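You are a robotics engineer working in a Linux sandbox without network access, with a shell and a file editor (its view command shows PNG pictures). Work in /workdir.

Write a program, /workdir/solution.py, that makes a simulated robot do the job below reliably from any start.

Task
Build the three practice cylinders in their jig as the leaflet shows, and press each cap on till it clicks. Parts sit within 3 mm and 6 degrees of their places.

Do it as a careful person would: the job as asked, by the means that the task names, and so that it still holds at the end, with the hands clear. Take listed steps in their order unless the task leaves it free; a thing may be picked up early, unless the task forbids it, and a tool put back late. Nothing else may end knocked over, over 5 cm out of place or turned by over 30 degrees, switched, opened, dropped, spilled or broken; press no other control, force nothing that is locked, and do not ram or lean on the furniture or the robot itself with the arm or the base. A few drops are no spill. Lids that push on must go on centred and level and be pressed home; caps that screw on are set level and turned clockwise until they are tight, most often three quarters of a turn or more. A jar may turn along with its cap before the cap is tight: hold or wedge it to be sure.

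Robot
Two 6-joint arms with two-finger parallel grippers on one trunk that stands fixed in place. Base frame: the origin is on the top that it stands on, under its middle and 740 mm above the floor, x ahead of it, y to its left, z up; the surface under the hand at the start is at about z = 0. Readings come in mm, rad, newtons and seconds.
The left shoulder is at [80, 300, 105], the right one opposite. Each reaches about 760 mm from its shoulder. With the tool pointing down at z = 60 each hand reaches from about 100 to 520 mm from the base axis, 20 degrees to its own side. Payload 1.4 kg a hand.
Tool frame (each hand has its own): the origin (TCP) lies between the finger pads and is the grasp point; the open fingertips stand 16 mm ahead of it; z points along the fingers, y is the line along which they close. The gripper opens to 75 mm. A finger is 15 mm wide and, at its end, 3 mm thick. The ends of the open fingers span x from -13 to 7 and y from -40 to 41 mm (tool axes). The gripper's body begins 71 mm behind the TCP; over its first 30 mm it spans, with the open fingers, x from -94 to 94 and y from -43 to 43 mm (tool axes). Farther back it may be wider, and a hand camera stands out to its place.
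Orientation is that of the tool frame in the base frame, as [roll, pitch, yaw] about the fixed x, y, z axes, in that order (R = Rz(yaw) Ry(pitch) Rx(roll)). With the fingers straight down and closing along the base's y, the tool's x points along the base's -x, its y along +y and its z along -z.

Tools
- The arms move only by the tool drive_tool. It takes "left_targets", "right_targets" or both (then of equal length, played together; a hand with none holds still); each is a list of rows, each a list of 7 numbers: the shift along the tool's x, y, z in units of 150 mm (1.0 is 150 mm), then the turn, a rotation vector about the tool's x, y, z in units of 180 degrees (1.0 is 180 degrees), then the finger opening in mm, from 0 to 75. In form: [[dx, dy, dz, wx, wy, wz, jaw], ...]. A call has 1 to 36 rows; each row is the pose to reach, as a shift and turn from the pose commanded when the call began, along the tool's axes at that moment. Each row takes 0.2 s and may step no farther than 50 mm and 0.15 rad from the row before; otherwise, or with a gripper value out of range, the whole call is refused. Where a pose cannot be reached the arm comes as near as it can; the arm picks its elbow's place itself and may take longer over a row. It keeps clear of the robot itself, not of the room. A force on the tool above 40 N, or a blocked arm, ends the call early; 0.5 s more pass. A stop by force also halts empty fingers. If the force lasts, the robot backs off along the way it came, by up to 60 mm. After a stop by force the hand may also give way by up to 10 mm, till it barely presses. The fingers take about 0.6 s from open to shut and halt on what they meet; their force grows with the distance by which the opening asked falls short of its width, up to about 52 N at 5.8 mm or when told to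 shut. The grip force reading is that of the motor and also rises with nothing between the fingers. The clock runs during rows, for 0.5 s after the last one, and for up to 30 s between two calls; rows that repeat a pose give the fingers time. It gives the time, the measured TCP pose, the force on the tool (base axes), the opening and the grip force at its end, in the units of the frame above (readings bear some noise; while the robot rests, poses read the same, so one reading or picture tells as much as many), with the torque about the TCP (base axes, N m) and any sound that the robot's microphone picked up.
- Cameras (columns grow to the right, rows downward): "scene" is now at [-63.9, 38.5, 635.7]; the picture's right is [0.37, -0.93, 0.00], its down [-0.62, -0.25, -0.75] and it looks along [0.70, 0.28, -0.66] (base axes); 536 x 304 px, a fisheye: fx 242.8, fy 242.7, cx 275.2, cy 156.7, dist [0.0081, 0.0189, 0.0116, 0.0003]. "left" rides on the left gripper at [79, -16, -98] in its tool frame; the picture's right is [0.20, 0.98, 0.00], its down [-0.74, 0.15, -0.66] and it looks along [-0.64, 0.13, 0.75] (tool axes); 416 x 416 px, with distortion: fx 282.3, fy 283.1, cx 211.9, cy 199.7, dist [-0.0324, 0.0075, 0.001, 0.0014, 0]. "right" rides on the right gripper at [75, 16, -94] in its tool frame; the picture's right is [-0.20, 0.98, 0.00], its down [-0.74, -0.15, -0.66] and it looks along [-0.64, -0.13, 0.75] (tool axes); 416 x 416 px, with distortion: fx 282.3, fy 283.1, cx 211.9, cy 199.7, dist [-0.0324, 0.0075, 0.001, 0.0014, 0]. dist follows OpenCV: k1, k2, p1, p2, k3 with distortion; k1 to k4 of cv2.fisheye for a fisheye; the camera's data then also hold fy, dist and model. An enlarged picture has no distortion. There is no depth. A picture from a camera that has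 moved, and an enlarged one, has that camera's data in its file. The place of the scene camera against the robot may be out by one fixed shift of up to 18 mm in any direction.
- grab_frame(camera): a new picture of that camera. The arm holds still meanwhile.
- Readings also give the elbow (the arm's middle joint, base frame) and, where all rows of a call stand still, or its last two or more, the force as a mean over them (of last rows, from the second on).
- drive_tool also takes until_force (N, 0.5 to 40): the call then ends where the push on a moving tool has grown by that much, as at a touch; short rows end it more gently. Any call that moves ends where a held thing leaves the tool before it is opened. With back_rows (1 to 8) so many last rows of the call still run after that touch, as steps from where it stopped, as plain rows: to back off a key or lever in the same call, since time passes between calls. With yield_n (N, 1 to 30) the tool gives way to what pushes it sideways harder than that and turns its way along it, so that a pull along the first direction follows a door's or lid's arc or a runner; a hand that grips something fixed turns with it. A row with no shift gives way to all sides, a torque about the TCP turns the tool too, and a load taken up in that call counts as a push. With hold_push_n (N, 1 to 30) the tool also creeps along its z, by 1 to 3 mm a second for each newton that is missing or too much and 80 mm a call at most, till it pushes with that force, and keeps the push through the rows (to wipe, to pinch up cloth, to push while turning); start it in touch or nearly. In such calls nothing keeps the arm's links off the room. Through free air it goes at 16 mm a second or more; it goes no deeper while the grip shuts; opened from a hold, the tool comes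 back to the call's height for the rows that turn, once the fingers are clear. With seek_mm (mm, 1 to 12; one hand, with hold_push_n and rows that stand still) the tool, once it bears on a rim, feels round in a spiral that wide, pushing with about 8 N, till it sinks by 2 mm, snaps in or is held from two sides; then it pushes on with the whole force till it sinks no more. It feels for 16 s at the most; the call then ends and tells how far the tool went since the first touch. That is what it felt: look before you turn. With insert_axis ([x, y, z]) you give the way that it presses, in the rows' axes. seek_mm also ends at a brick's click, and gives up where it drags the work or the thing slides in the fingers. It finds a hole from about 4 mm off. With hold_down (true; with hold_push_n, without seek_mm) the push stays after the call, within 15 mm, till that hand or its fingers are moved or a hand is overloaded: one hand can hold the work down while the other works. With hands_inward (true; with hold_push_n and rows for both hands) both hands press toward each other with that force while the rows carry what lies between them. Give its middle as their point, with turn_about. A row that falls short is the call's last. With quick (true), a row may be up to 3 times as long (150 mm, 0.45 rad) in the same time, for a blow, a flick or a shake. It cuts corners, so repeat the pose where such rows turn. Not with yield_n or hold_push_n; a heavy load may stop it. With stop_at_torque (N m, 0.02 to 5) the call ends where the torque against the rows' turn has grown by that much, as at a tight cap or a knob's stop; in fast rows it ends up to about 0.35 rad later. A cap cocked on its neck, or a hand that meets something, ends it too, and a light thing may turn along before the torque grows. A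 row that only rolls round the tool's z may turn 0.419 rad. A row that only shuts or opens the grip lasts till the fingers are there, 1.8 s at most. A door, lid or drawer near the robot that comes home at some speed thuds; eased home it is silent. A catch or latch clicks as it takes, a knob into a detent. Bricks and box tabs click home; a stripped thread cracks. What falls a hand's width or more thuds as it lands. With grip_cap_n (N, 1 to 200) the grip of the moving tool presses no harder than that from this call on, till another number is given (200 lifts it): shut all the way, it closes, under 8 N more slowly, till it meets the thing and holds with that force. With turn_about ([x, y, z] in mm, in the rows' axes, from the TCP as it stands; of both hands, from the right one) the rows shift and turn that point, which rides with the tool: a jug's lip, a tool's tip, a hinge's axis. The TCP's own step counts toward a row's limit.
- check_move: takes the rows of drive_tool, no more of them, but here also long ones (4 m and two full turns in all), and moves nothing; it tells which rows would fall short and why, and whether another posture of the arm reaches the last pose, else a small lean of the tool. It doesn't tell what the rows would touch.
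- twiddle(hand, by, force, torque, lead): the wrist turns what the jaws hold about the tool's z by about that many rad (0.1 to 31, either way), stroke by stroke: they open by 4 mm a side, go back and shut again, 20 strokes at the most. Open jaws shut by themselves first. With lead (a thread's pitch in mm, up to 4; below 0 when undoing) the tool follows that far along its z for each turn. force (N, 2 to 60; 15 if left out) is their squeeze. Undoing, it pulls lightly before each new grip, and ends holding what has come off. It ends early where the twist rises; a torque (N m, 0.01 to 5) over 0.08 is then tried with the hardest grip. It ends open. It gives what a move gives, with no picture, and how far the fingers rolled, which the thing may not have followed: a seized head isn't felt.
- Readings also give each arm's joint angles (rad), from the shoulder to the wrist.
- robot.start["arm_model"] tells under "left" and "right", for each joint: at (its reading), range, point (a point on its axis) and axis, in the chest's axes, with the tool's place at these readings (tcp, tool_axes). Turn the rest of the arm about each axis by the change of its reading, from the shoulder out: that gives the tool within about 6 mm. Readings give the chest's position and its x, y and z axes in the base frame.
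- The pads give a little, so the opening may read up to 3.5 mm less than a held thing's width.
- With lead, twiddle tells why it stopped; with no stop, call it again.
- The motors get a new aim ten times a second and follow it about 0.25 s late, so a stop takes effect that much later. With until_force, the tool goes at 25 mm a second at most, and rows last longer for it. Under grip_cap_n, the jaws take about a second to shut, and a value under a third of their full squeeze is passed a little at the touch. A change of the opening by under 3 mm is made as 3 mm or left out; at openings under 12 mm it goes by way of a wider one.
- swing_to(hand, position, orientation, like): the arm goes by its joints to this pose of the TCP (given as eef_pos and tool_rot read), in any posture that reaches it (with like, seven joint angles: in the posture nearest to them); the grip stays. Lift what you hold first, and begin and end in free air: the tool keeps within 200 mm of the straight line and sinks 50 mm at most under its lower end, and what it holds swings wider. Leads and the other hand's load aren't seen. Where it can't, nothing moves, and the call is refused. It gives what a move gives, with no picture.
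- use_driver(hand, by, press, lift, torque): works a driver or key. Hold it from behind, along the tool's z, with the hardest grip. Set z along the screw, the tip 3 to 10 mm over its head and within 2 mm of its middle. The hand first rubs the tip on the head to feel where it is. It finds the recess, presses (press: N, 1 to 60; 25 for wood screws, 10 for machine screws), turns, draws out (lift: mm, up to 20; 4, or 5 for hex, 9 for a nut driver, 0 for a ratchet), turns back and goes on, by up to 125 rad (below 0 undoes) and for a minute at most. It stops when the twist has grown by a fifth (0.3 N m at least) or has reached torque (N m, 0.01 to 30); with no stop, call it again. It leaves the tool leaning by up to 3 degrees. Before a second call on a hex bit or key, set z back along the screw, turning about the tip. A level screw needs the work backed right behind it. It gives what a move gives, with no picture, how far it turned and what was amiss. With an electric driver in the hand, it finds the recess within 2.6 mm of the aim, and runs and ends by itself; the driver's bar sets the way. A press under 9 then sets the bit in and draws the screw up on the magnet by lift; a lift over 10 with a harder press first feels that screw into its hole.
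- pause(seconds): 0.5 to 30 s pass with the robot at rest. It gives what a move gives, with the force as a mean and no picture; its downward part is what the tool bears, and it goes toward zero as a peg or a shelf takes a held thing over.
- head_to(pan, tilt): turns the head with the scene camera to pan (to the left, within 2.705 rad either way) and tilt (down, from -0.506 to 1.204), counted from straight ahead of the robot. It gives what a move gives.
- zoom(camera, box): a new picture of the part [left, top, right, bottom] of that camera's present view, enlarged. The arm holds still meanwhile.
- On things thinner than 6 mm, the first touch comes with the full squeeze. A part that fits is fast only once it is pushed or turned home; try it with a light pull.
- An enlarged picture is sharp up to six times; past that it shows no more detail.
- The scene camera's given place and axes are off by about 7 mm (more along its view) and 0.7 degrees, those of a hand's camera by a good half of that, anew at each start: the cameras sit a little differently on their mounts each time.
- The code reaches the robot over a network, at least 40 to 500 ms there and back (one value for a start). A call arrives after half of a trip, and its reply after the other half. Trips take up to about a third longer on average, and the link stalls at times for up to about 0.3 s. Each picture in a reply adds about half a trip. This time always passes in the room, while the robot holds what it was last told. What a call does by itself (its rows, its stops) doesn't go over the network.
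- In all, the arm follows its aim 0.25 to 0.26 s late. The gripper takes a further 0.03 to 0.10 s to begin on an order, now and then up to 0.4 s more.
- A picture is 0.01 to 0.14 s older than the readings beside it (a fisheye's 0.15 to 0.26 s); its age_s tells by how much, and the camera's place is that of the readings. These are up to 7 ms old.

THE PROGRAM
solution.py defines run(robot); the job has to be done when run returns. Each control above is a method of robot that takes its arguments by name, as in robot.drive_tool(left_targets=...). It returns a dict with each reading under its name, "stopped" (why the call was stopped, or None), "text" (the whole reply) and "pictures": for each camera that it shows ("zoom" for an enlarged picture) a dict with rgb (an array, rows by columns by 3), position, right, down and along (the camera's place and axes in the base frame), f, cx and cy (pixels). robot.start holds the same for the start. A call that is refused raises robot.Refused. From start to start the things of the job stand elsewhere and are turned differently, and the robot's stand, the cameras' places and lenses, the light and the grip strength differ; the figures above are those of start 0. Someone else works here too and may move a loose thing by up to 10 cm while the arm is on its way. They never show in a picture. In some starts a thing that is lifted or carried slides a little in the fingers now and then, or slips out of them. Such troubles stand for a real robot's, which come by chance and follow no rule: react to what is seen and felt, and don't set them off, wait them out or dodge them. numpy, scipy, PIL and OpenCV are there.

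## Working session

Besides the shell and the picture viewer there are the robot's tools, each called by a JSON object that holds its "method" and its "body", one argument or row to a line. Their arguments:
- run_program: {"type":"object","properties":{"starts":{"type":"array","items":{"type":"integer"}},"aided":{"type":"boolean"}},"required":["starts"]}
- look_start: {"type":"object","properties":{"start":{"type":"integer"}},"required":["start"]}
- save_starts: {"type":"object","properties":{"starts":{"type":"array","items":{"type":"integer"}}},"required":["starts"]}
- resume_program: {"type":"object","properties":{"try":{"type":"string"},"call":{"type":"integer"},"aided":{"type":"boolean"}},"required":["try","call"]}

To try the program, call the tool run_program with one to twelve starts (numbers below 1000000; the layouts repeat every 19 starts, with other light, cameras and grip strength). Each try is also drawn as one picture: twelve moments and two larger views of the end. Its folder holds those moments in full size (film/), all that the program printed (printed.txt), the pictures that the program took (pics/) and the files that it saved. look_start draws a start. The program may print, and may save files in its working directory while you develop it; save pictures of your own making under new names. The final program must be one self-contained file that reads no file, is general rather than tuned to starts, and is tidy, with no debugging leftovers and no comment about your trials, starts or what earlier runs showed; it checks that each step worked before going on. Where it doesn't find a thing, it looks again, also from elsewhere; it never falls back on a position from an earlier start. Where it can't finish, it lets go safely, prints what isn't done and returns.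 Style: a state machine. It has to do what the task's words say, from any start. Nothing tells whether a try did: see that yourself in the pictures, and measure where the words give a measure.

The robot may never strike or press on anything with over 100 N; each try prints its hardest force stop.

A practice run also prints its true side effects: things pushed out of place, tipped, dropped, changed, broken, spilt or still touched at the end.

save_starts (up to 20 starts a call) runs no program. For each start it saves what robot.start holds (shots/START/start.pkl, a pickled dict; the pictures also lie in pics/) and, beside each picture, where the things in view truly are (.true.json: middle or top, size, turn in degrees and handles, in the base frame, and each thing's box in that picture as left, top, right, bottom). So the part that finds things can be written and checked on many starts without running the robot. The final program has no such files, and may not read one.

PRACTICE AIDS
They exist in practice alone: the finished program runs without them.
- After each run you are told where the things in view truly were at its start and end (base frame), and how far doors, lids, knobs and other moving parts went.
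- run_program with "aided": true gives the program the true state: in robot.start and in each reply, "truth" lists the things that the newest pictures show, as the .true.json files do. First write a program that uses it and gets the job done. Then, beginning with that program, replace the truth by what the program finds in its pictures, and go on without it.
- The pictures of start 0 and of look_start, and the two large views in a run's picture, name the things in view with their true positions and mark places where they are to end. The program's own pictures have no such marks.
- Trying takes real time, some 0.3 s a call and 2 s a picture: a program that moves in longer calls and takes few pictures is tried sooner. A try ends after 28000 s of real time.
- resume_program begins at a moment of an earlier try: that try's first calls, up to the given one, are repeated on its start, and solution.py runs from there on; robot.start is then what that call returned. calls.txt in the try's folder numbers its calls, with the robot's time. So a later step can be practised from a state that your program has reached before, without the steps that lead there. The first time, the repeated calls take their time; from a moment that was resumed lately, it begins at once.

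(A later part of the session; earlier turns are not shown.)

```bash
cd /workdir; f=runs/018_start54/notes.txt; n=$(grep -n '===== cap' $f | head -1 | cut -d: -f1);  sed -n "$n,\$p" $f | grep '=====\|press\|insert\|locate check\|heard' | cut -c1-200; f=runs/018_start48/notes.txt; grep -B8 -A8 '!! carry' $f | cut -c1-250; grep -B4 '!! grasp' $f | cut -c1-200
```

```text
[312] ===== cap of the silver cylinder [ 430.9 -174.7] right [10.  15.1  0.1] 0.00 cost 0.02 spot None
[340]    mv insert/lower 11 err [0.4 0.4 2.1] F [1.6 1.  0.9] w 37.70  
[346]    mv press/move 1 err [ 0.3 -1.1  0.5] F [1.1 2.4 1.4] w 21.60  
[348]    mv press/lower 7 err [1.3 0.  2.5] F [1.3 2.1 4.8] w 21.60  
[349]    mv press 3 err [-0.2 -0.2  2.5] F [ 2.6  3.5 10.3] w 21.60  
[351]    mv press 3 err [0.1 0.6 2.3] F [ 1.7  1.5 13.3] w 21.60  
[352]    mv press 3 err [-0.4 -0.4  1.4] F [ 1.2  0.8 16.1] w 21.60  ['heard: snap']
[353]    mv press 3 err [ 0.5  1.  -8.2] F [-5.5 -4.7 -1.7] w 21.60  
[354]    mv press/move 2 err [0.4 0.2 0.3] F [-4.2 -4.4 -2.3] w 21.60  
[356] ===== cap of the red cylinder [379.3 174.4] left [5.  0.1 0.1] 0.00 cost 0.10 spot None
[384]    mv insert/lower 12 err [0.1 0.2 0.8] F [-0.8  0.8  2.8] w 37.90  
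[385]    mv release/grip 1 err [ 0.1  0.5 -1.3] F [-1.4  1.4  0.4] w 48.00  ['heard: snap']
[388] ===== cap of the black cylinder [250.9  -0.1] left [ 10.  -14.9   0.1] 0.00 cost 0.29 spot None
[410]    mv insert/lower 12 err [ 0.6 -0.2  0.9] F [0.1 0.9 3.9] w 38.60  
[417]    mv press/move 1 err [-0.4 -0.5  1. ] F [-0.9 -0.1  0.7] w 21.60  
[419]    mv press/lower 7 err [0.5 0.  2.3] F [-1.1 -0.6  2.6] w 21.60 stopped in row 7 (left hand): the force on the tool changed by as much as was asked; the commanded pose now li 
[420]    mv press 3 err [0.1 0.2 2.6] F [-2.4  0.6  4.5] w 21.60  
[421]    mv press 3 err [0.  0.1 2. ] F [-3.   0.4 12.6] w 21.60  
[423]    mv press 3 err [0.1 0.3 1.7] F [-1.   0.7 16.8] w 21.60  ['heard: snap']
[424]    mv press 3 err [ 0.6 -0.3 -5.5] F [-2.7 -0.3 -1.6] w 21.60  
[425]    mv press/move 1 err [ 0.4  1.1 -1.2] F [ 0.3 -1.4 -1.9] w 21.60  
[121] GRASP
[121]  locate grasp #32 silver housing sup 0.97 cl 0.77 212 d [ 0.9 -1.5  0.9] tilt [-4.   2.6] silver
[123]    mv grasp/move 2 err [-0.5  0.8 -0.1] F [ 4.8 -1.8  1. ] w 57.90  
[123]  locate grasp #33 silver housing sup 0.96 cl 0.75 212 d [-0.2  0.1  2. ] tilt [-1.4  1. ] silver
[126]    mv grasp/lower 5 err [-0.5  0.   0.4] F [ 4.2 -3.1  0.4] w 57.90  
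[128]    mv grasp/grip 1 err [ 0.8 -0.1  0. ] F [ 1.4 -1.   2.7] w 38.10  
[128] CARRY
[130]    mv carry/move 4 err [-0.  -0.6 -3.5] F [-0.3 -0.2 -1.7] w 0.00 stopped in row 4 (left hand): the held thing left the tool; the commanded pose is now the measured one 
[130] !! carry Trouble('the left arm stopped: stopped in row 4 (left hand): the held thing left the tool; the commanded pose is now the measured one')
[130] SURVEY
[133]    mv park/move 15 err [ 1.1 -0.9  0. ] F [ 1.4 -0.6  2.5] w 0.00  
[133]  parts survey #41 [('cap', 457, -239, 0.79), ('cap', 486, -365, 0.75), ('cap', 196, -256, 0.73), ('large piston', 266, 119, 0.72), ('large piston', 415, -145, 0.67), ('spring', 210, -392, 0.58), ('spring', 396, -37, 0.55), ('spring', 444, -25, 
[133] CHOOSE
[133] ===== silver housing of the silver cylinder [368.2 146.9] left [ 10.  -30.2 -60.2] 0.00 cost 0.02 spot [190. 100.   0.]
[133] REHEARSE
[133] APPROACH
[156]    mv approach/move 15 err [-0.1 -0.7  2.4] F [-3.4  0.7 -0.4] w 74.60  
[386] GRASP
[386]  locate grasp #100 spring sup 0.97 cl 0.80 158 d [-1.3  2.9  5. ] tilt [-0.4  2.4] brass
[389]    mv grasp/move 3 err [1.8 1.1 1.1] F [-0.2 -0.7  2. ] w 34.60  
[389]  locate grasp #101 spring sup 0.00 cl 0.00 224 d [-5.4 -1.5 -8.2] tilt [-1.4  5.2] silver
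[389] !! grasp Trouble('the spring does not show plainly')
```

```bash
cd /workdir && ls && wc -l src/*.py && ls runs | tail -20
```

```text
__pycache__
backup_012.py
backup_016.py
build.sh
dbg.py
dev
dev_base.py
exp.py
exp2.py
exp3.py
mont.py
pics
rect.py
runs
shots
solution.py
src
start0
   98 src/00_head.py
  183 src/10_shapes.py
  224 src/20_vision.py
  211 src/25_find.py
  209 src/30_arm.py
  150 src/40_plan.py
  523 src/50_job.py
 1598 total
016_start47
016_start48
016_start70
016_start71
017_start49
017_start50
017_start53
017_start54
017_start56
017_start57
017_start58
017_start59
017_start62
017_start65
017_start66
017_start67
018_start46
018_start48
018_start54
018_start66
```

```bash
cd /workdir && cat src/50_job.py
```

```text
# ---------------------------------------------------------------- the job

@dataclass(frozen=True)
class Step:
    """One part's way into the jig, by the heights of its foot over the table."""
    shape: Round
    slot: int
    rim: float      # where it meets what it goes into or over
    inside: float   # below this it is surely in
    low: float      # how far down the fingers take it
    seat: float     # where it ends

    def __str__(self):
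        return f"{self.shape.name} of the {HOUSINGS[self.slot].colour} cylinder"

    def at(self, z):
        return shift(0, JIG.POCKETS[self.slot], z)


LEAFLET = (
    [Step(shape, slot, rim=12, inside=8.8, low=6, seat=6) for slot, shape in enumerate(HOUSINGS)],
    [Step(shape, slot, rim=27, inside=14, low=9, seat=9)
     for slot, shape in enumerate((SMALL_PISTON, LARGE_PISTON, LARGE_PISTON))],
    [Step(SPRING, slot, rim=47, inside=40, low=35, seat=15) for slot in range(3)],
    [Step(CAP, slot, rim=47, inside=33, low=28.5, seat=27.2) for slot in range(3)])


def around(shape, T, margin):
    """Points that a picture has to hold to show the part with that margin."""
    reach = shape.radius + margin
    return carry(T, np.vstack([ring(reach, z, reach)[:, :3] for z in (0, shape.height)]))


class Job:
    """The state machine. Each state is a method that returns the next state."""
    TRIES_PER_STEP = 6

    def __init__(self, robot):
        self.robot = robot
        self.arms = [Arm(robot, side) for side in ("left", "right")]
        self.done, self.troubles = [], Counter()
        self.jig, self.camera_drop, self.surveys = None, 0.0, 0
        self.loose, self.missed, self.mirages, self.lookouts = [], [], [], []
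        self.known_ways, self.attempts = {}, 0
        self.step = self.part = self.plan = self.spot = self.held = None

    def run(self):
        state = self.prepare
        while state:
            try:
                state = state()
            except (Trouble, self.robot.Refused) as trouble:
                print(f"Trouble in '{state.__name__}': {trouble}")
                state = self.recovery(state)
        for step in sum(LEAFLET, []):
            if step not in self.done:
                print(f"Not done: {step}")

    def recovery(self, failed):
        """The state that follows a trouble: the hand is freed, then comes a fresh look."""
        self.troubles[self.step] += 1
        if self.held is not None and self.arm.width > 4:
            return self.let_go if failed in (self.put_aside, self.set_down) else self.put_aside
        self.held = None
        if failed == self.finish:
            return None
        return self.survey if self.troubles[self.step] < self.TRIES_PER_STEP + 2 else self.finish

    # ------------------------------------------------------------ what is known

    @property
    def arm(self):
        return self.plan.arm

    def open_steps(self):
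        """What is left of the first of the leaflet's steps that is not through."""
        dead = {step.slot for step in sum(LEAFLET, [])
                if self.troubles[step] >= self.TRIES_PER_STEP and step not in self.done}
        left = ([step for step in steps if step not in self.done and step.slot not in dead]
                for steps in LEAFLET)
        return next((steps for steps in left if steps), [])

    def stock(self, shape):
        """The surest sightings of loose parts of this shape, no more than there can be."""
        count = sum(step.shape is shape and step not in self.done for step in sum(LEAFLET, []))
        return [part for part in self.loose if part.shape is shape][:count]

    def fixed(self, without_slot=None):
        """The jig and what is built in it."""
        return [(JIG, self.jig)] + [(step.shape, self.jig @ step.at(step.seat))
                                    for step in self.done if step.slot != without_slot]

    def things(self, without=None, without_slot=None):
        """What the hand has to keep clear of."""
        shapes = {part.shape for part in self.loose}
        parts = [part for shape in shapes for part in self.stock(shape) if part is not without]
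        return self.fixed(without_slot) + [(part.shape, shift(*part.place)) for part in parts]

    def note(self, parts):
        """Adds sightings, but none that were disproved or are known already."""
        self.loose += [part for part in parts if not any(
            other.shape is part.shape and norm(other.place - part.place) < 1.9 * part.shape.radius
            for other in self.loose + self.mirages)]
        self.known_ways = {}
        self.loose.sort(key=lambda part: -part.merit * (1 if part.place[0] < 535 else 0.75))

    def free_spots(self):
        """Free places on the table between the arms."""
        grid = np.array(list(product(range(190, 471, 20), range(-220, 221, 20), [0.0])))
        room = np.min([shape.gaps(carry(inv(T), grid)) for shape, T in self.things(self.part)], 0)
        spots = []
        for k in np.argsort(0.1 * norm(grid - (300, 0, 0), axis=1) - np.minimum(room, 70)):
            if room[k] > 36 and all(norm(grid[k] - spot) > 70 for spot in spots):
                spots.append(grid[k])
        return spots[:14]

    def ways(self, find, shape, place, things):
        """Each arm's ways to work at place; they are kept till something changes."""
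        key, facing = (shape, *place), np.arctan2(self.jig[1, 0], self.jig[0, 0])
        if key not in self.known_ways:
            self.known_ways[key] = {arm: find(arm, shape, place, things, facing)
                                    for arm in self.arms}
        return self.known_ways[key]

    def make_room(self, arm):
        for idle in self.arms:
            if idle is not arm:
                idle.park()

    # ------------------------------------------------------------ looking round

    def prepare(self):
        for arm in self.arms:
            if not arm.calibrate():
                arm.park()
                arm.calibrate()
        return self.survey

    def bench_views(self):
        """Enlarged pictures of the whole bench from the scene camera."""
        self.robot.head_to(pan=(0.0, 0.12, -0.12)[self.surveys % 3], tilt=1.05)
        picture = self.robot.grab_frame(camera="scene")["pictures"]["scene"]
        rim = list(product(np.linspace(*BENCH[:, 0], 3), np.linspace(*BENCH[:, 1], 3), [0, 38]))
        local = carry(inv(camera_pose(picture)), rim)
        aside = norm(local[:, :2], axis=1, keepdims=True)
        pixels = local[:, :2] / aside * np.arctan2(aside, local[:, 2:]) * picture["f"]
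        pixels = np.clip(pixels + (picture["cx"], picture["cy"]), 0, picture["rgb"].shape[1::-1])
        overlap, low = 24, pixels.min(0)
        pitch = (pixels.max(0) - low - overlap) / (4, 2)
        views = []
        for tile in product(range(4), range(2)):
            box = np.r_[low + pitch * tile, low + pitch * tile + pitch + overlap]
            zoom = self.robot.zoom(camera="scene", box=[int(v) for v in box])["pictures"]["zoom"]
            views.append(View(zoom, shift(z=-self.camera_drop) @ camera_pose(zoom)))
        return views

    def survey(self):
        for arm in self.arms:
            arm.park()
        views, first = self.bench_views(), self.jig is None
        self.surveys += 1
        if first:
            found = find_jig(views)
            if found.support < 0.7:
                raise Trouble("the jig is not to be seen")
            self.jig, self.camera_drop = upright(found.T, found.T[:3, 3] * (1, 1, 0)), found.T[2, 3]
            for view in views:
                view.camera = shift(z=-self.camera_drop) @ view.camera
        self.loose = []
        self.note(find_parts(views, self.fixed()))
        self.lookouts = [np.array([x, y, 0.0])
                         for x, y in product((200, 330, 460), range(-420, 421, 120))]
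        return self.take_bearings if first else self.choose

    def take_bearings(self):
        """Finds how the arms' readings lie against the scene camera, by a look at the jig."""
        arm = self.arms[0 if self.jig[1, 3] > 0 else 1]
        arm.move(Stance(0, 10 * DEG).at(CAP, self.jig[:3, 3] + 75 * UP))
        self.sight_jig(arm, radius=40)
        for other in self.arms:
            other.offset = arm.offset.copy()
        return self.choose

    def sweep(self):
        """Looks for a missing part with a hand's camera, from one more place."""
        if not self.lookouts:
            self.mirages = []
            raise Trouble(f"no {self.step.shape.name} is to be found")
        near = self.jig[:3, 3] if self.part is None else self.part.place
        self.lookouts.sort(key=lambda place: -norm(place - near))
        place = self.lookouts.pop()
        arm = self.arms[0 if place[1] > 0 else 1]
        T = Stance(arm.linkage.bearing(place), 10 * DEG).at(SPRING, place + 110 * UP)
        if arm.linkage.posture(T)[0] > 0.05:
            self.make_room(arm)
            arm.move(arm.raised(TRAVEL_Z), T, jaw=75)
            self.note([part for part in find_parts([arm.look()], self.fixed()) if part.merit > 0.3])
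        return self.choose

    # ------------------------------------------------------------ planning

    def choose(self):
        """Settles which part goes where next, and by which arm."""
        steps = self.open_steps()
        if not steps:
            return self.finish
        shapes = {step.shape for step in steps}
        parts = [part for shape in shapes for part in self.stock(shape)]
        if not parts:
            self.step = steps[0]
            return self.sweep
        picks = {part: self.ways(table_ways, part.shape, part.place, self.things(part))
                 for part in parts}
        puts = {step: self.ways(jig_ways, step.shape, (self.jig @ step.at(step.low))[:3, 3],
                                self.things(None, step.slot)) for step in steps}
        grasps = {(step, part): best_grasp(picks[part], puts[step])
                  for step, part in product(steps, parts) if step.shape is part.shape}

        def cost(pair):
            return min(grasps[pair].cost, RELAY_COST + 5) if pair in grasps else 100

        pairs = min((list(zip(steps, order))
                     for order in permutations(parts + [None] * len(steps), len(steps))),
                    key=lambda pairs: sum(map(cost, pairs)))
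        self.step, self.part = min(pairs, key=cost)
        self.plan, self.spot = grasps[self.step, self.part], None
        if self.plan.cost > RELAY_COST:
            self.plan_relay(picks[self.part], puts[self.step])
        if not np.isfinite(self.plan.cost):
            raise Trouble(f"no way to take the {self.part.shape.name}")
        return self.rehearse

    def plan_relay(self, pick_ways, put_ways):
        """Takes the way over a free spot on the table if that is the better one."""
        least, things = self.plan.cost - 2, self.things(self.part)
        for spot in self.free_spots():
            ways = self.ways(table_ways, self.part.shape, spot, things)
            first, second = best_grasp(pick_ways, ways), best_grasp(ways, put_ways)
            if second.cost < RELAY_COST and first.cost + second.cost < least:
                least, self.plan, self.spot = first.cost + second.cost, first, spot

    def rehearse(self):
        """Has the robot check the way, and strikes out a stance that it can't take."""
        arm, shape = self.arm, self.part.shape
        self.make_room(arm)
        grasp, put = self.over_part(shape.grip_z), self.plan.put.at(shape, self.target())
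        aside = [shift(*4 * sign * arm.plane(grasp)[:, axis]) @ grasp
                 for sign, axis in product((1, -1), (0, 1))]
        blocked = arm.first_blocked(
            arm.raised(TRAVEL_Z), self.over_part(CLEAR_Z + 8), self.over_part(30), *aside,
            self.over_part(CLEAR_Z), shift(z=CLEAR_Z - self.target()[2]) @ put, put)
        if blocked is None:
            return self.approach
        (self.plan.picks if blocked < 8 else self.plan.puts).pop(0)
        return self.choose

    # ------------------------------------------------------------ fetching a part

    def target(self):
        return self.in_slot(self.step.low) if self.spot is None else self.spot

    def over_part(self, tips):
        """The tool's pose for the grasp, lifted till the fingertips are at this height. Close to
        the arm's own base the way up slants outward."""
        shape, place = self.part.shape, self.part.place
        away = place - self.arm.linkage.axis
        slant = 0.6 * away / norm(away) * max(tips - 30, 0) * (norm(away) < 150)
        return shift(*slant + (tips - shape.grip_z) * UP) @ self.plan.pick.at(shape, place)

    def approach(self):
        """Goes over the part, and makes sure that it is there and free to take."""
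        arm, part, shape = self.arm, self.part, self.part.shape
        stand_off = shift(x=min(BENCH_DEPTH - 45 - part.place[0], 0))
        arm.move(arm.raised(TRAVEL_Z), stand_off @ self.over_part(CLEAR_Z + 8), jaw=75)
        view = arm.look()
        seen = find_again(view, part, self.fixed())
        if seen is None:
            if any(norm(other.place - part.place) < 12 for other in self.missed):
                self.mirages.append(part)
            self.missed.append(part)
            raise Trouble(f"the {shape.name} is not where it was")
        error = shift(*part.place - seen[:3, 3])
        arm.register(seen, upright(seen, part.place), 0)
        view.camera = error @ view.camera
        things = self.things(part) + [
            (other.shape, other.T) for other in find_parts([view], self.fixed())
            if other.merit > 0.4 and norm(other.place - part.place) > shape.radius]
        clutter = Clutter(view, things + [(shape, error @ seen)])
        site = Site(arm, shape, part.place, PICK_MARGIN, things + [(clutter, np.eye(4))])
        picks = self.plan.picks
        picks[:] = site.stances(picks[0].lean, picks[0].yaw, picks[0].yaw, 2.0)
        while picks and arm.first_blocked(
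                *map(self.over_part, (CLEAR_Z, 30, shape.grip_z))) is not None:
            picks.pop(0)
        if not picks:
            return self.choose
        arm.move(self.over_part(CLEAR_Z), jaw=shape.grip_width + PICK_MARGIN)
        return self.grasp

    def grasp(self):
        arm, part, shape = self.arm, self.part, self.part.shape
        for tips, radius in ((CLEAR_Z, 12), (shape.height + 7, 6), (shape.height + 7, 5)):
            if tips < CLEAR_Z:
                arm.move(self.over_part(tips), stride=15)
            view = arm.look(around(shape, shift(*part.place), radius + 5))
            seen = locate(view, shape, shift(*part.place), radius, 3 * DEG, self.things(part))
            if (seen.support < 0.62 or abs(seen.T[2, 3]) > radius + 2
                    or colour_of(view, shape, seen.T) != shape.colour):
                raise Trouble(f"the {shape.name} does not show plainly")
            arm.register(seen.T, upright(seen.T, part.place), 0.7)
            if tips < CLEAR_Z and norm((arm.T - self.over_part(tips))[:2, 3]) < 3:
                break
        goal = self.over_part(shape.grip_z)
        for _ in range(3):
            if arm.lower(goal, 5, 8) or arm.T[2, 3] < goal[2, 3] + 2:
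                break
        else:
            raise Trouble(f"the fingers do not get down round the {shape.name}")
        held = inv(arm.T) @ upright(seen.T, part.place)
        arm.grip(0)
        if not self.holds():
            arm.grip(shape.grip_width + PICK_MARGIN)
            raise Trouble(f"the fingers missed the {shape.name}")
        self.held, self.attempts, arm.clicked = held, 0, False
        return self.carry

    def holds(self):
        return abs(self.arm.width - (self.part.shape.grip_width - 1.5)) < 3

    def feel_held(self):
        if not self.holds():
            raise Trouble(f"the {self.part.shape.name} has slipped")

    def measure_held(self):
        """Finds how the part sits in the fingers."""
        arm, shape = self.arm, self.part.shape
        self.feel_held()
        view = arm.look(around(shape, arm.T @ self.held, 10))
        seen = locate(view, shape, arm.T @ self.held, 7, 6 * DEG)
        if norm((seen.T - arm.T @ self.held)[:3, 3]) > 3:
            seen = locate(view, shape, seen.T, 4, 4 * DEG)
        if seen.support < 0.55:
            raise Trouble(f"the {shape.name} has shifted in the fingers")
        self.held = inv(arm.T) @ seen.T

    def tool_for(self, foot):
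        """The tool's pose that has the held part upright with its foot at this point."""
        R = tool_rotation(self.plan.put.yaw, self.plan.put.lean)
        R = turn_onto(R @ self.held[:3, 2], UP) @ R
        return pose(R, foot - R @ self.held[:3, 3])

    def foot(self):
        return (self.arm.T @ self.held)[:3, 3]

    def carry(self):
        arm = self.arm
        arm.move(self.over_part(30 + self.part.shape.grip_z),
                 self.over_part(CLEAR_Z + self.part.shape.grip_z), stride=20)
        self.feel_held()
        arm.move(self.tool_for(self.target() * (1, 1, 0) + CLEAR_Z * UP), stride=25)
        self.measure_held()
        return self.align if self.spot is None else self.set_down

    def lift_clear(self):
        self.arm.move(shift(z=max(CLEAR_Z - self.foot()[2], 0)) @ self.arm.T, stride=10)

    def put_aside(self):
        """Takes a part that can't go in now to a free spot."""
        arm, things = self.arm, self.things(self.part)
        self.lift_clear()
        for spot in self.free_spots():
            bearing = arm.linkage.bearing(spot)
            site = Site(arm, self.part.shape, spot, PICK_MARGIN, things)
            puts = site.stances(self.plan.put.lean, bearing, bearing, 0.5)
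            if puts and puts[0].cost < RELAY_COST:
                self.spot, self.plan.puts = spot, puts
                break
        else:
            self.spot, self.plan.puts = self.part.place, self.plan.picks
        arm.move(self.tool_for(self.spot + CLEAR_Z * UP), stride=25)
        return self.set_down

    def set_down(self):
        self.arm.move(self.tool_for(self.spot + 16 * UP), stride=15)
        return self.let_go

    def let_go(self):
        """Lowers the part till it stands, and leaves it there."""
        arm, held, self.held, self.known_ways = self.arm, self.held, None, {}
        floor = shift(z=-(arm.T @ held)[2, 3] - 7) @ arm.T
        for _ in range(3):
            if arm.lower(floor, 2, 6) or (arm.T @ held)[2, 3] < 6:
                break
        self.part.T = shift(*(arm.T @ held)[:2, 3])
        arm.grip(self.part.shape.grip_width + PICK_MARGIN)
        arm.move(arm.raised(TRAVEL_Z), stride=15)
        return self.choose

    # ------------------------------------------------------------ putting it in

    def sight_jig(self, arm, radius=0):
        """Takes the arm's bearings from the jig; tells whether the held part sits as it did."""
        view = arm.look()
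        cover = self.things()[1:] if self.held is None else self.things(self.part)[1:] + [
            (self.part.shape, arm.T @ self.held)]
        guess, reaches = self.jig, (4, 3, 2, 1.5, 1, 0.7)
        found = fit([view], JIG, guess, reaches, 15, 6 * DEG, cover) if not radius else Fit(guess)
        if found.support < 0.75:
            _, guess = search(view, JIG, guess, max(radius, 15), (-6, 0, 6),
                              np.arange(-4, 5, 2) * DEG, cover[-1:], step=3)[0]
            move = guess @ inv(self.jig)
            cover = [(shape, move @ T) for shape, T in cover[:-1]] + cover[-1:]
            found = fit([view], JIG, guess, reaches, 15, 6 * DEG, cover)
        if found.support < 0.65:
            raise Trouble("the jig does not show plainly")
        steady = True
        if self.held is not None:
            shape, expected = self.part.shape, arm.T @ self.held
            seen = fit([view], COIL if shape is SPRING else shape, expected, (1.5, 1, 0.8), 0.7,
                       1.5 * DEG)
            steady = seen.support > 0.55 and norm((seen.T - expected)[:3, 3]) < 1.2
        arm.register(found.T, self.jig)
        return steady

    def in_slot(self, z):
        return (self.jig @ self.step.at(z))[:3, 3]

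    def hover(self, z):
        """Comes to this height over the slot, always by the same last moves, so that the joints'
        friction and play act the same way each time."""
        arm, goal = self.arm, self.tool_for(self.in_slot(z))
        sideways = arm.plane(goal)[:, 1]
        arm.move(shift(*(4 * sideways + 7 * UP)) @ goal, shift(z=7) @ goal, goal, goal, stride=12)

    def align(self):
        """Brings the part's foot just over the rim that it has to pass."""
        rim, doubts = self.step.rim, 0
        self.sight_jig(self.arm, radius=25)
        if rim < 20:
            self.hover(rim + 18)
            self.sight_jig(self.arm)
        for _ in range(8):
            self.hover(rim + 4)
            self.feel_held()
            if not self.sight_jig(self.arm) and doubts < 2:
                doubts += 1
                self.lift_clear()
                self.measure_held()
            elif norm((self.foot() - self.in_slot(0))[:2]) < 1.0:
                break
        return self.insert

    def insert(self):
        """Lowers the part gently, and sees how far it has got."""
        arm, step = self.arm, self.step
        for _ in range(4):
            way = (self.in_slot(step.low - 1) - self.foot()) * (0.5, 0.5, 1)
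            arm.lower(shift(*way) @ arm.T, 2, 9)
            self.feel_held()
            self.sight_jig(arm)
            if self.foot()[2] < step.inside:
                return self.release
            if self.foot()[2] > step.rim - 2.5 and arm.force[2] > 4:
                break
        self.attempts += 1
        if self.attempts == 4:
            raise Trouble(f"the {step.shape.name} does not go in")
        self.lift_clear()
        self.measure_held()
        return self.align

    def release(self):
        arm = self.arm
        arm.grip(self.step.shape.grip_width + PUT_MARGIN)
        self.held, self.known_ways, self.attempts = None, {}, 0
        self.loose.remove(self.part)
        arm.move(arm.raised(arm.T[2, 3] + 12), arm.raised(75), stride=12)
        return self.check

    def check(self):
        """Makes sure that the part sits in its place, and a cap also that it has clicked."""
        arm, step = self.arm, self.step
        for rise in (0, 20):
            arm.move(shift(z=rise) @ arm.T, jaw=75)
            self.sight_jig(arm)
            view = arm.look(around(RED_HOUSING, self.jig @ step.at(15), 12))
            if is_at(view, step.shape, self.jig @ step.at(step.seat), self.fixed()):
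                break
        else:
            first = LEAFLET[0][step.slot]
            if not is_at(view, first.shape, self.jig @ first.at(first.seat), self.fixed(step.slot)):
                self.done = [other for other in self.done if other.slot != step.slot]
            raise Trouble(f"the {step.shape.name} does not sit in its place")
        if step.shape is CAP and not arm.clicked:
            return self.press
        self.done.append(step)
        print(f"Done: {step}")
        return self.choose

    def press(self):
        """Presses the cap with the fingertips, on both sides of the rod, till it clicks."""
        arm, top, depth = self.arm, self.step.seat + CAP.height, 0
        self.attempts += 1
        if self.attempts > 3:
            self.troubles[self.step] = self.TRIES_PER_STEP
            raise Trouble("the cap does not click")
        arm.move(self.plan.put.touching(self.in_slot(top + 12)), jaw=PRESS_OPENING, stride=12)
        arm.lower(self.plan.put.touching(self.in_slot(top)), 2, 9)
        while not arm.clicked and depth < 33 and arm.force[2] < 32:
            arm.drive([shift(z=-z) @ arm.T for z in (1, 2, 3)])
            depth += 3
        arm.drive([shift(z=share * (depth + 5)) @ arm.T for share in (0.3, 0.6, 1)])
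        arm.move(arm.raised(75), stride=12)
        return self.check

    def finish(self):
        for arm in self.arms:
            arm.park()
        return None


def run(robot):
    Job(robot).run()
```

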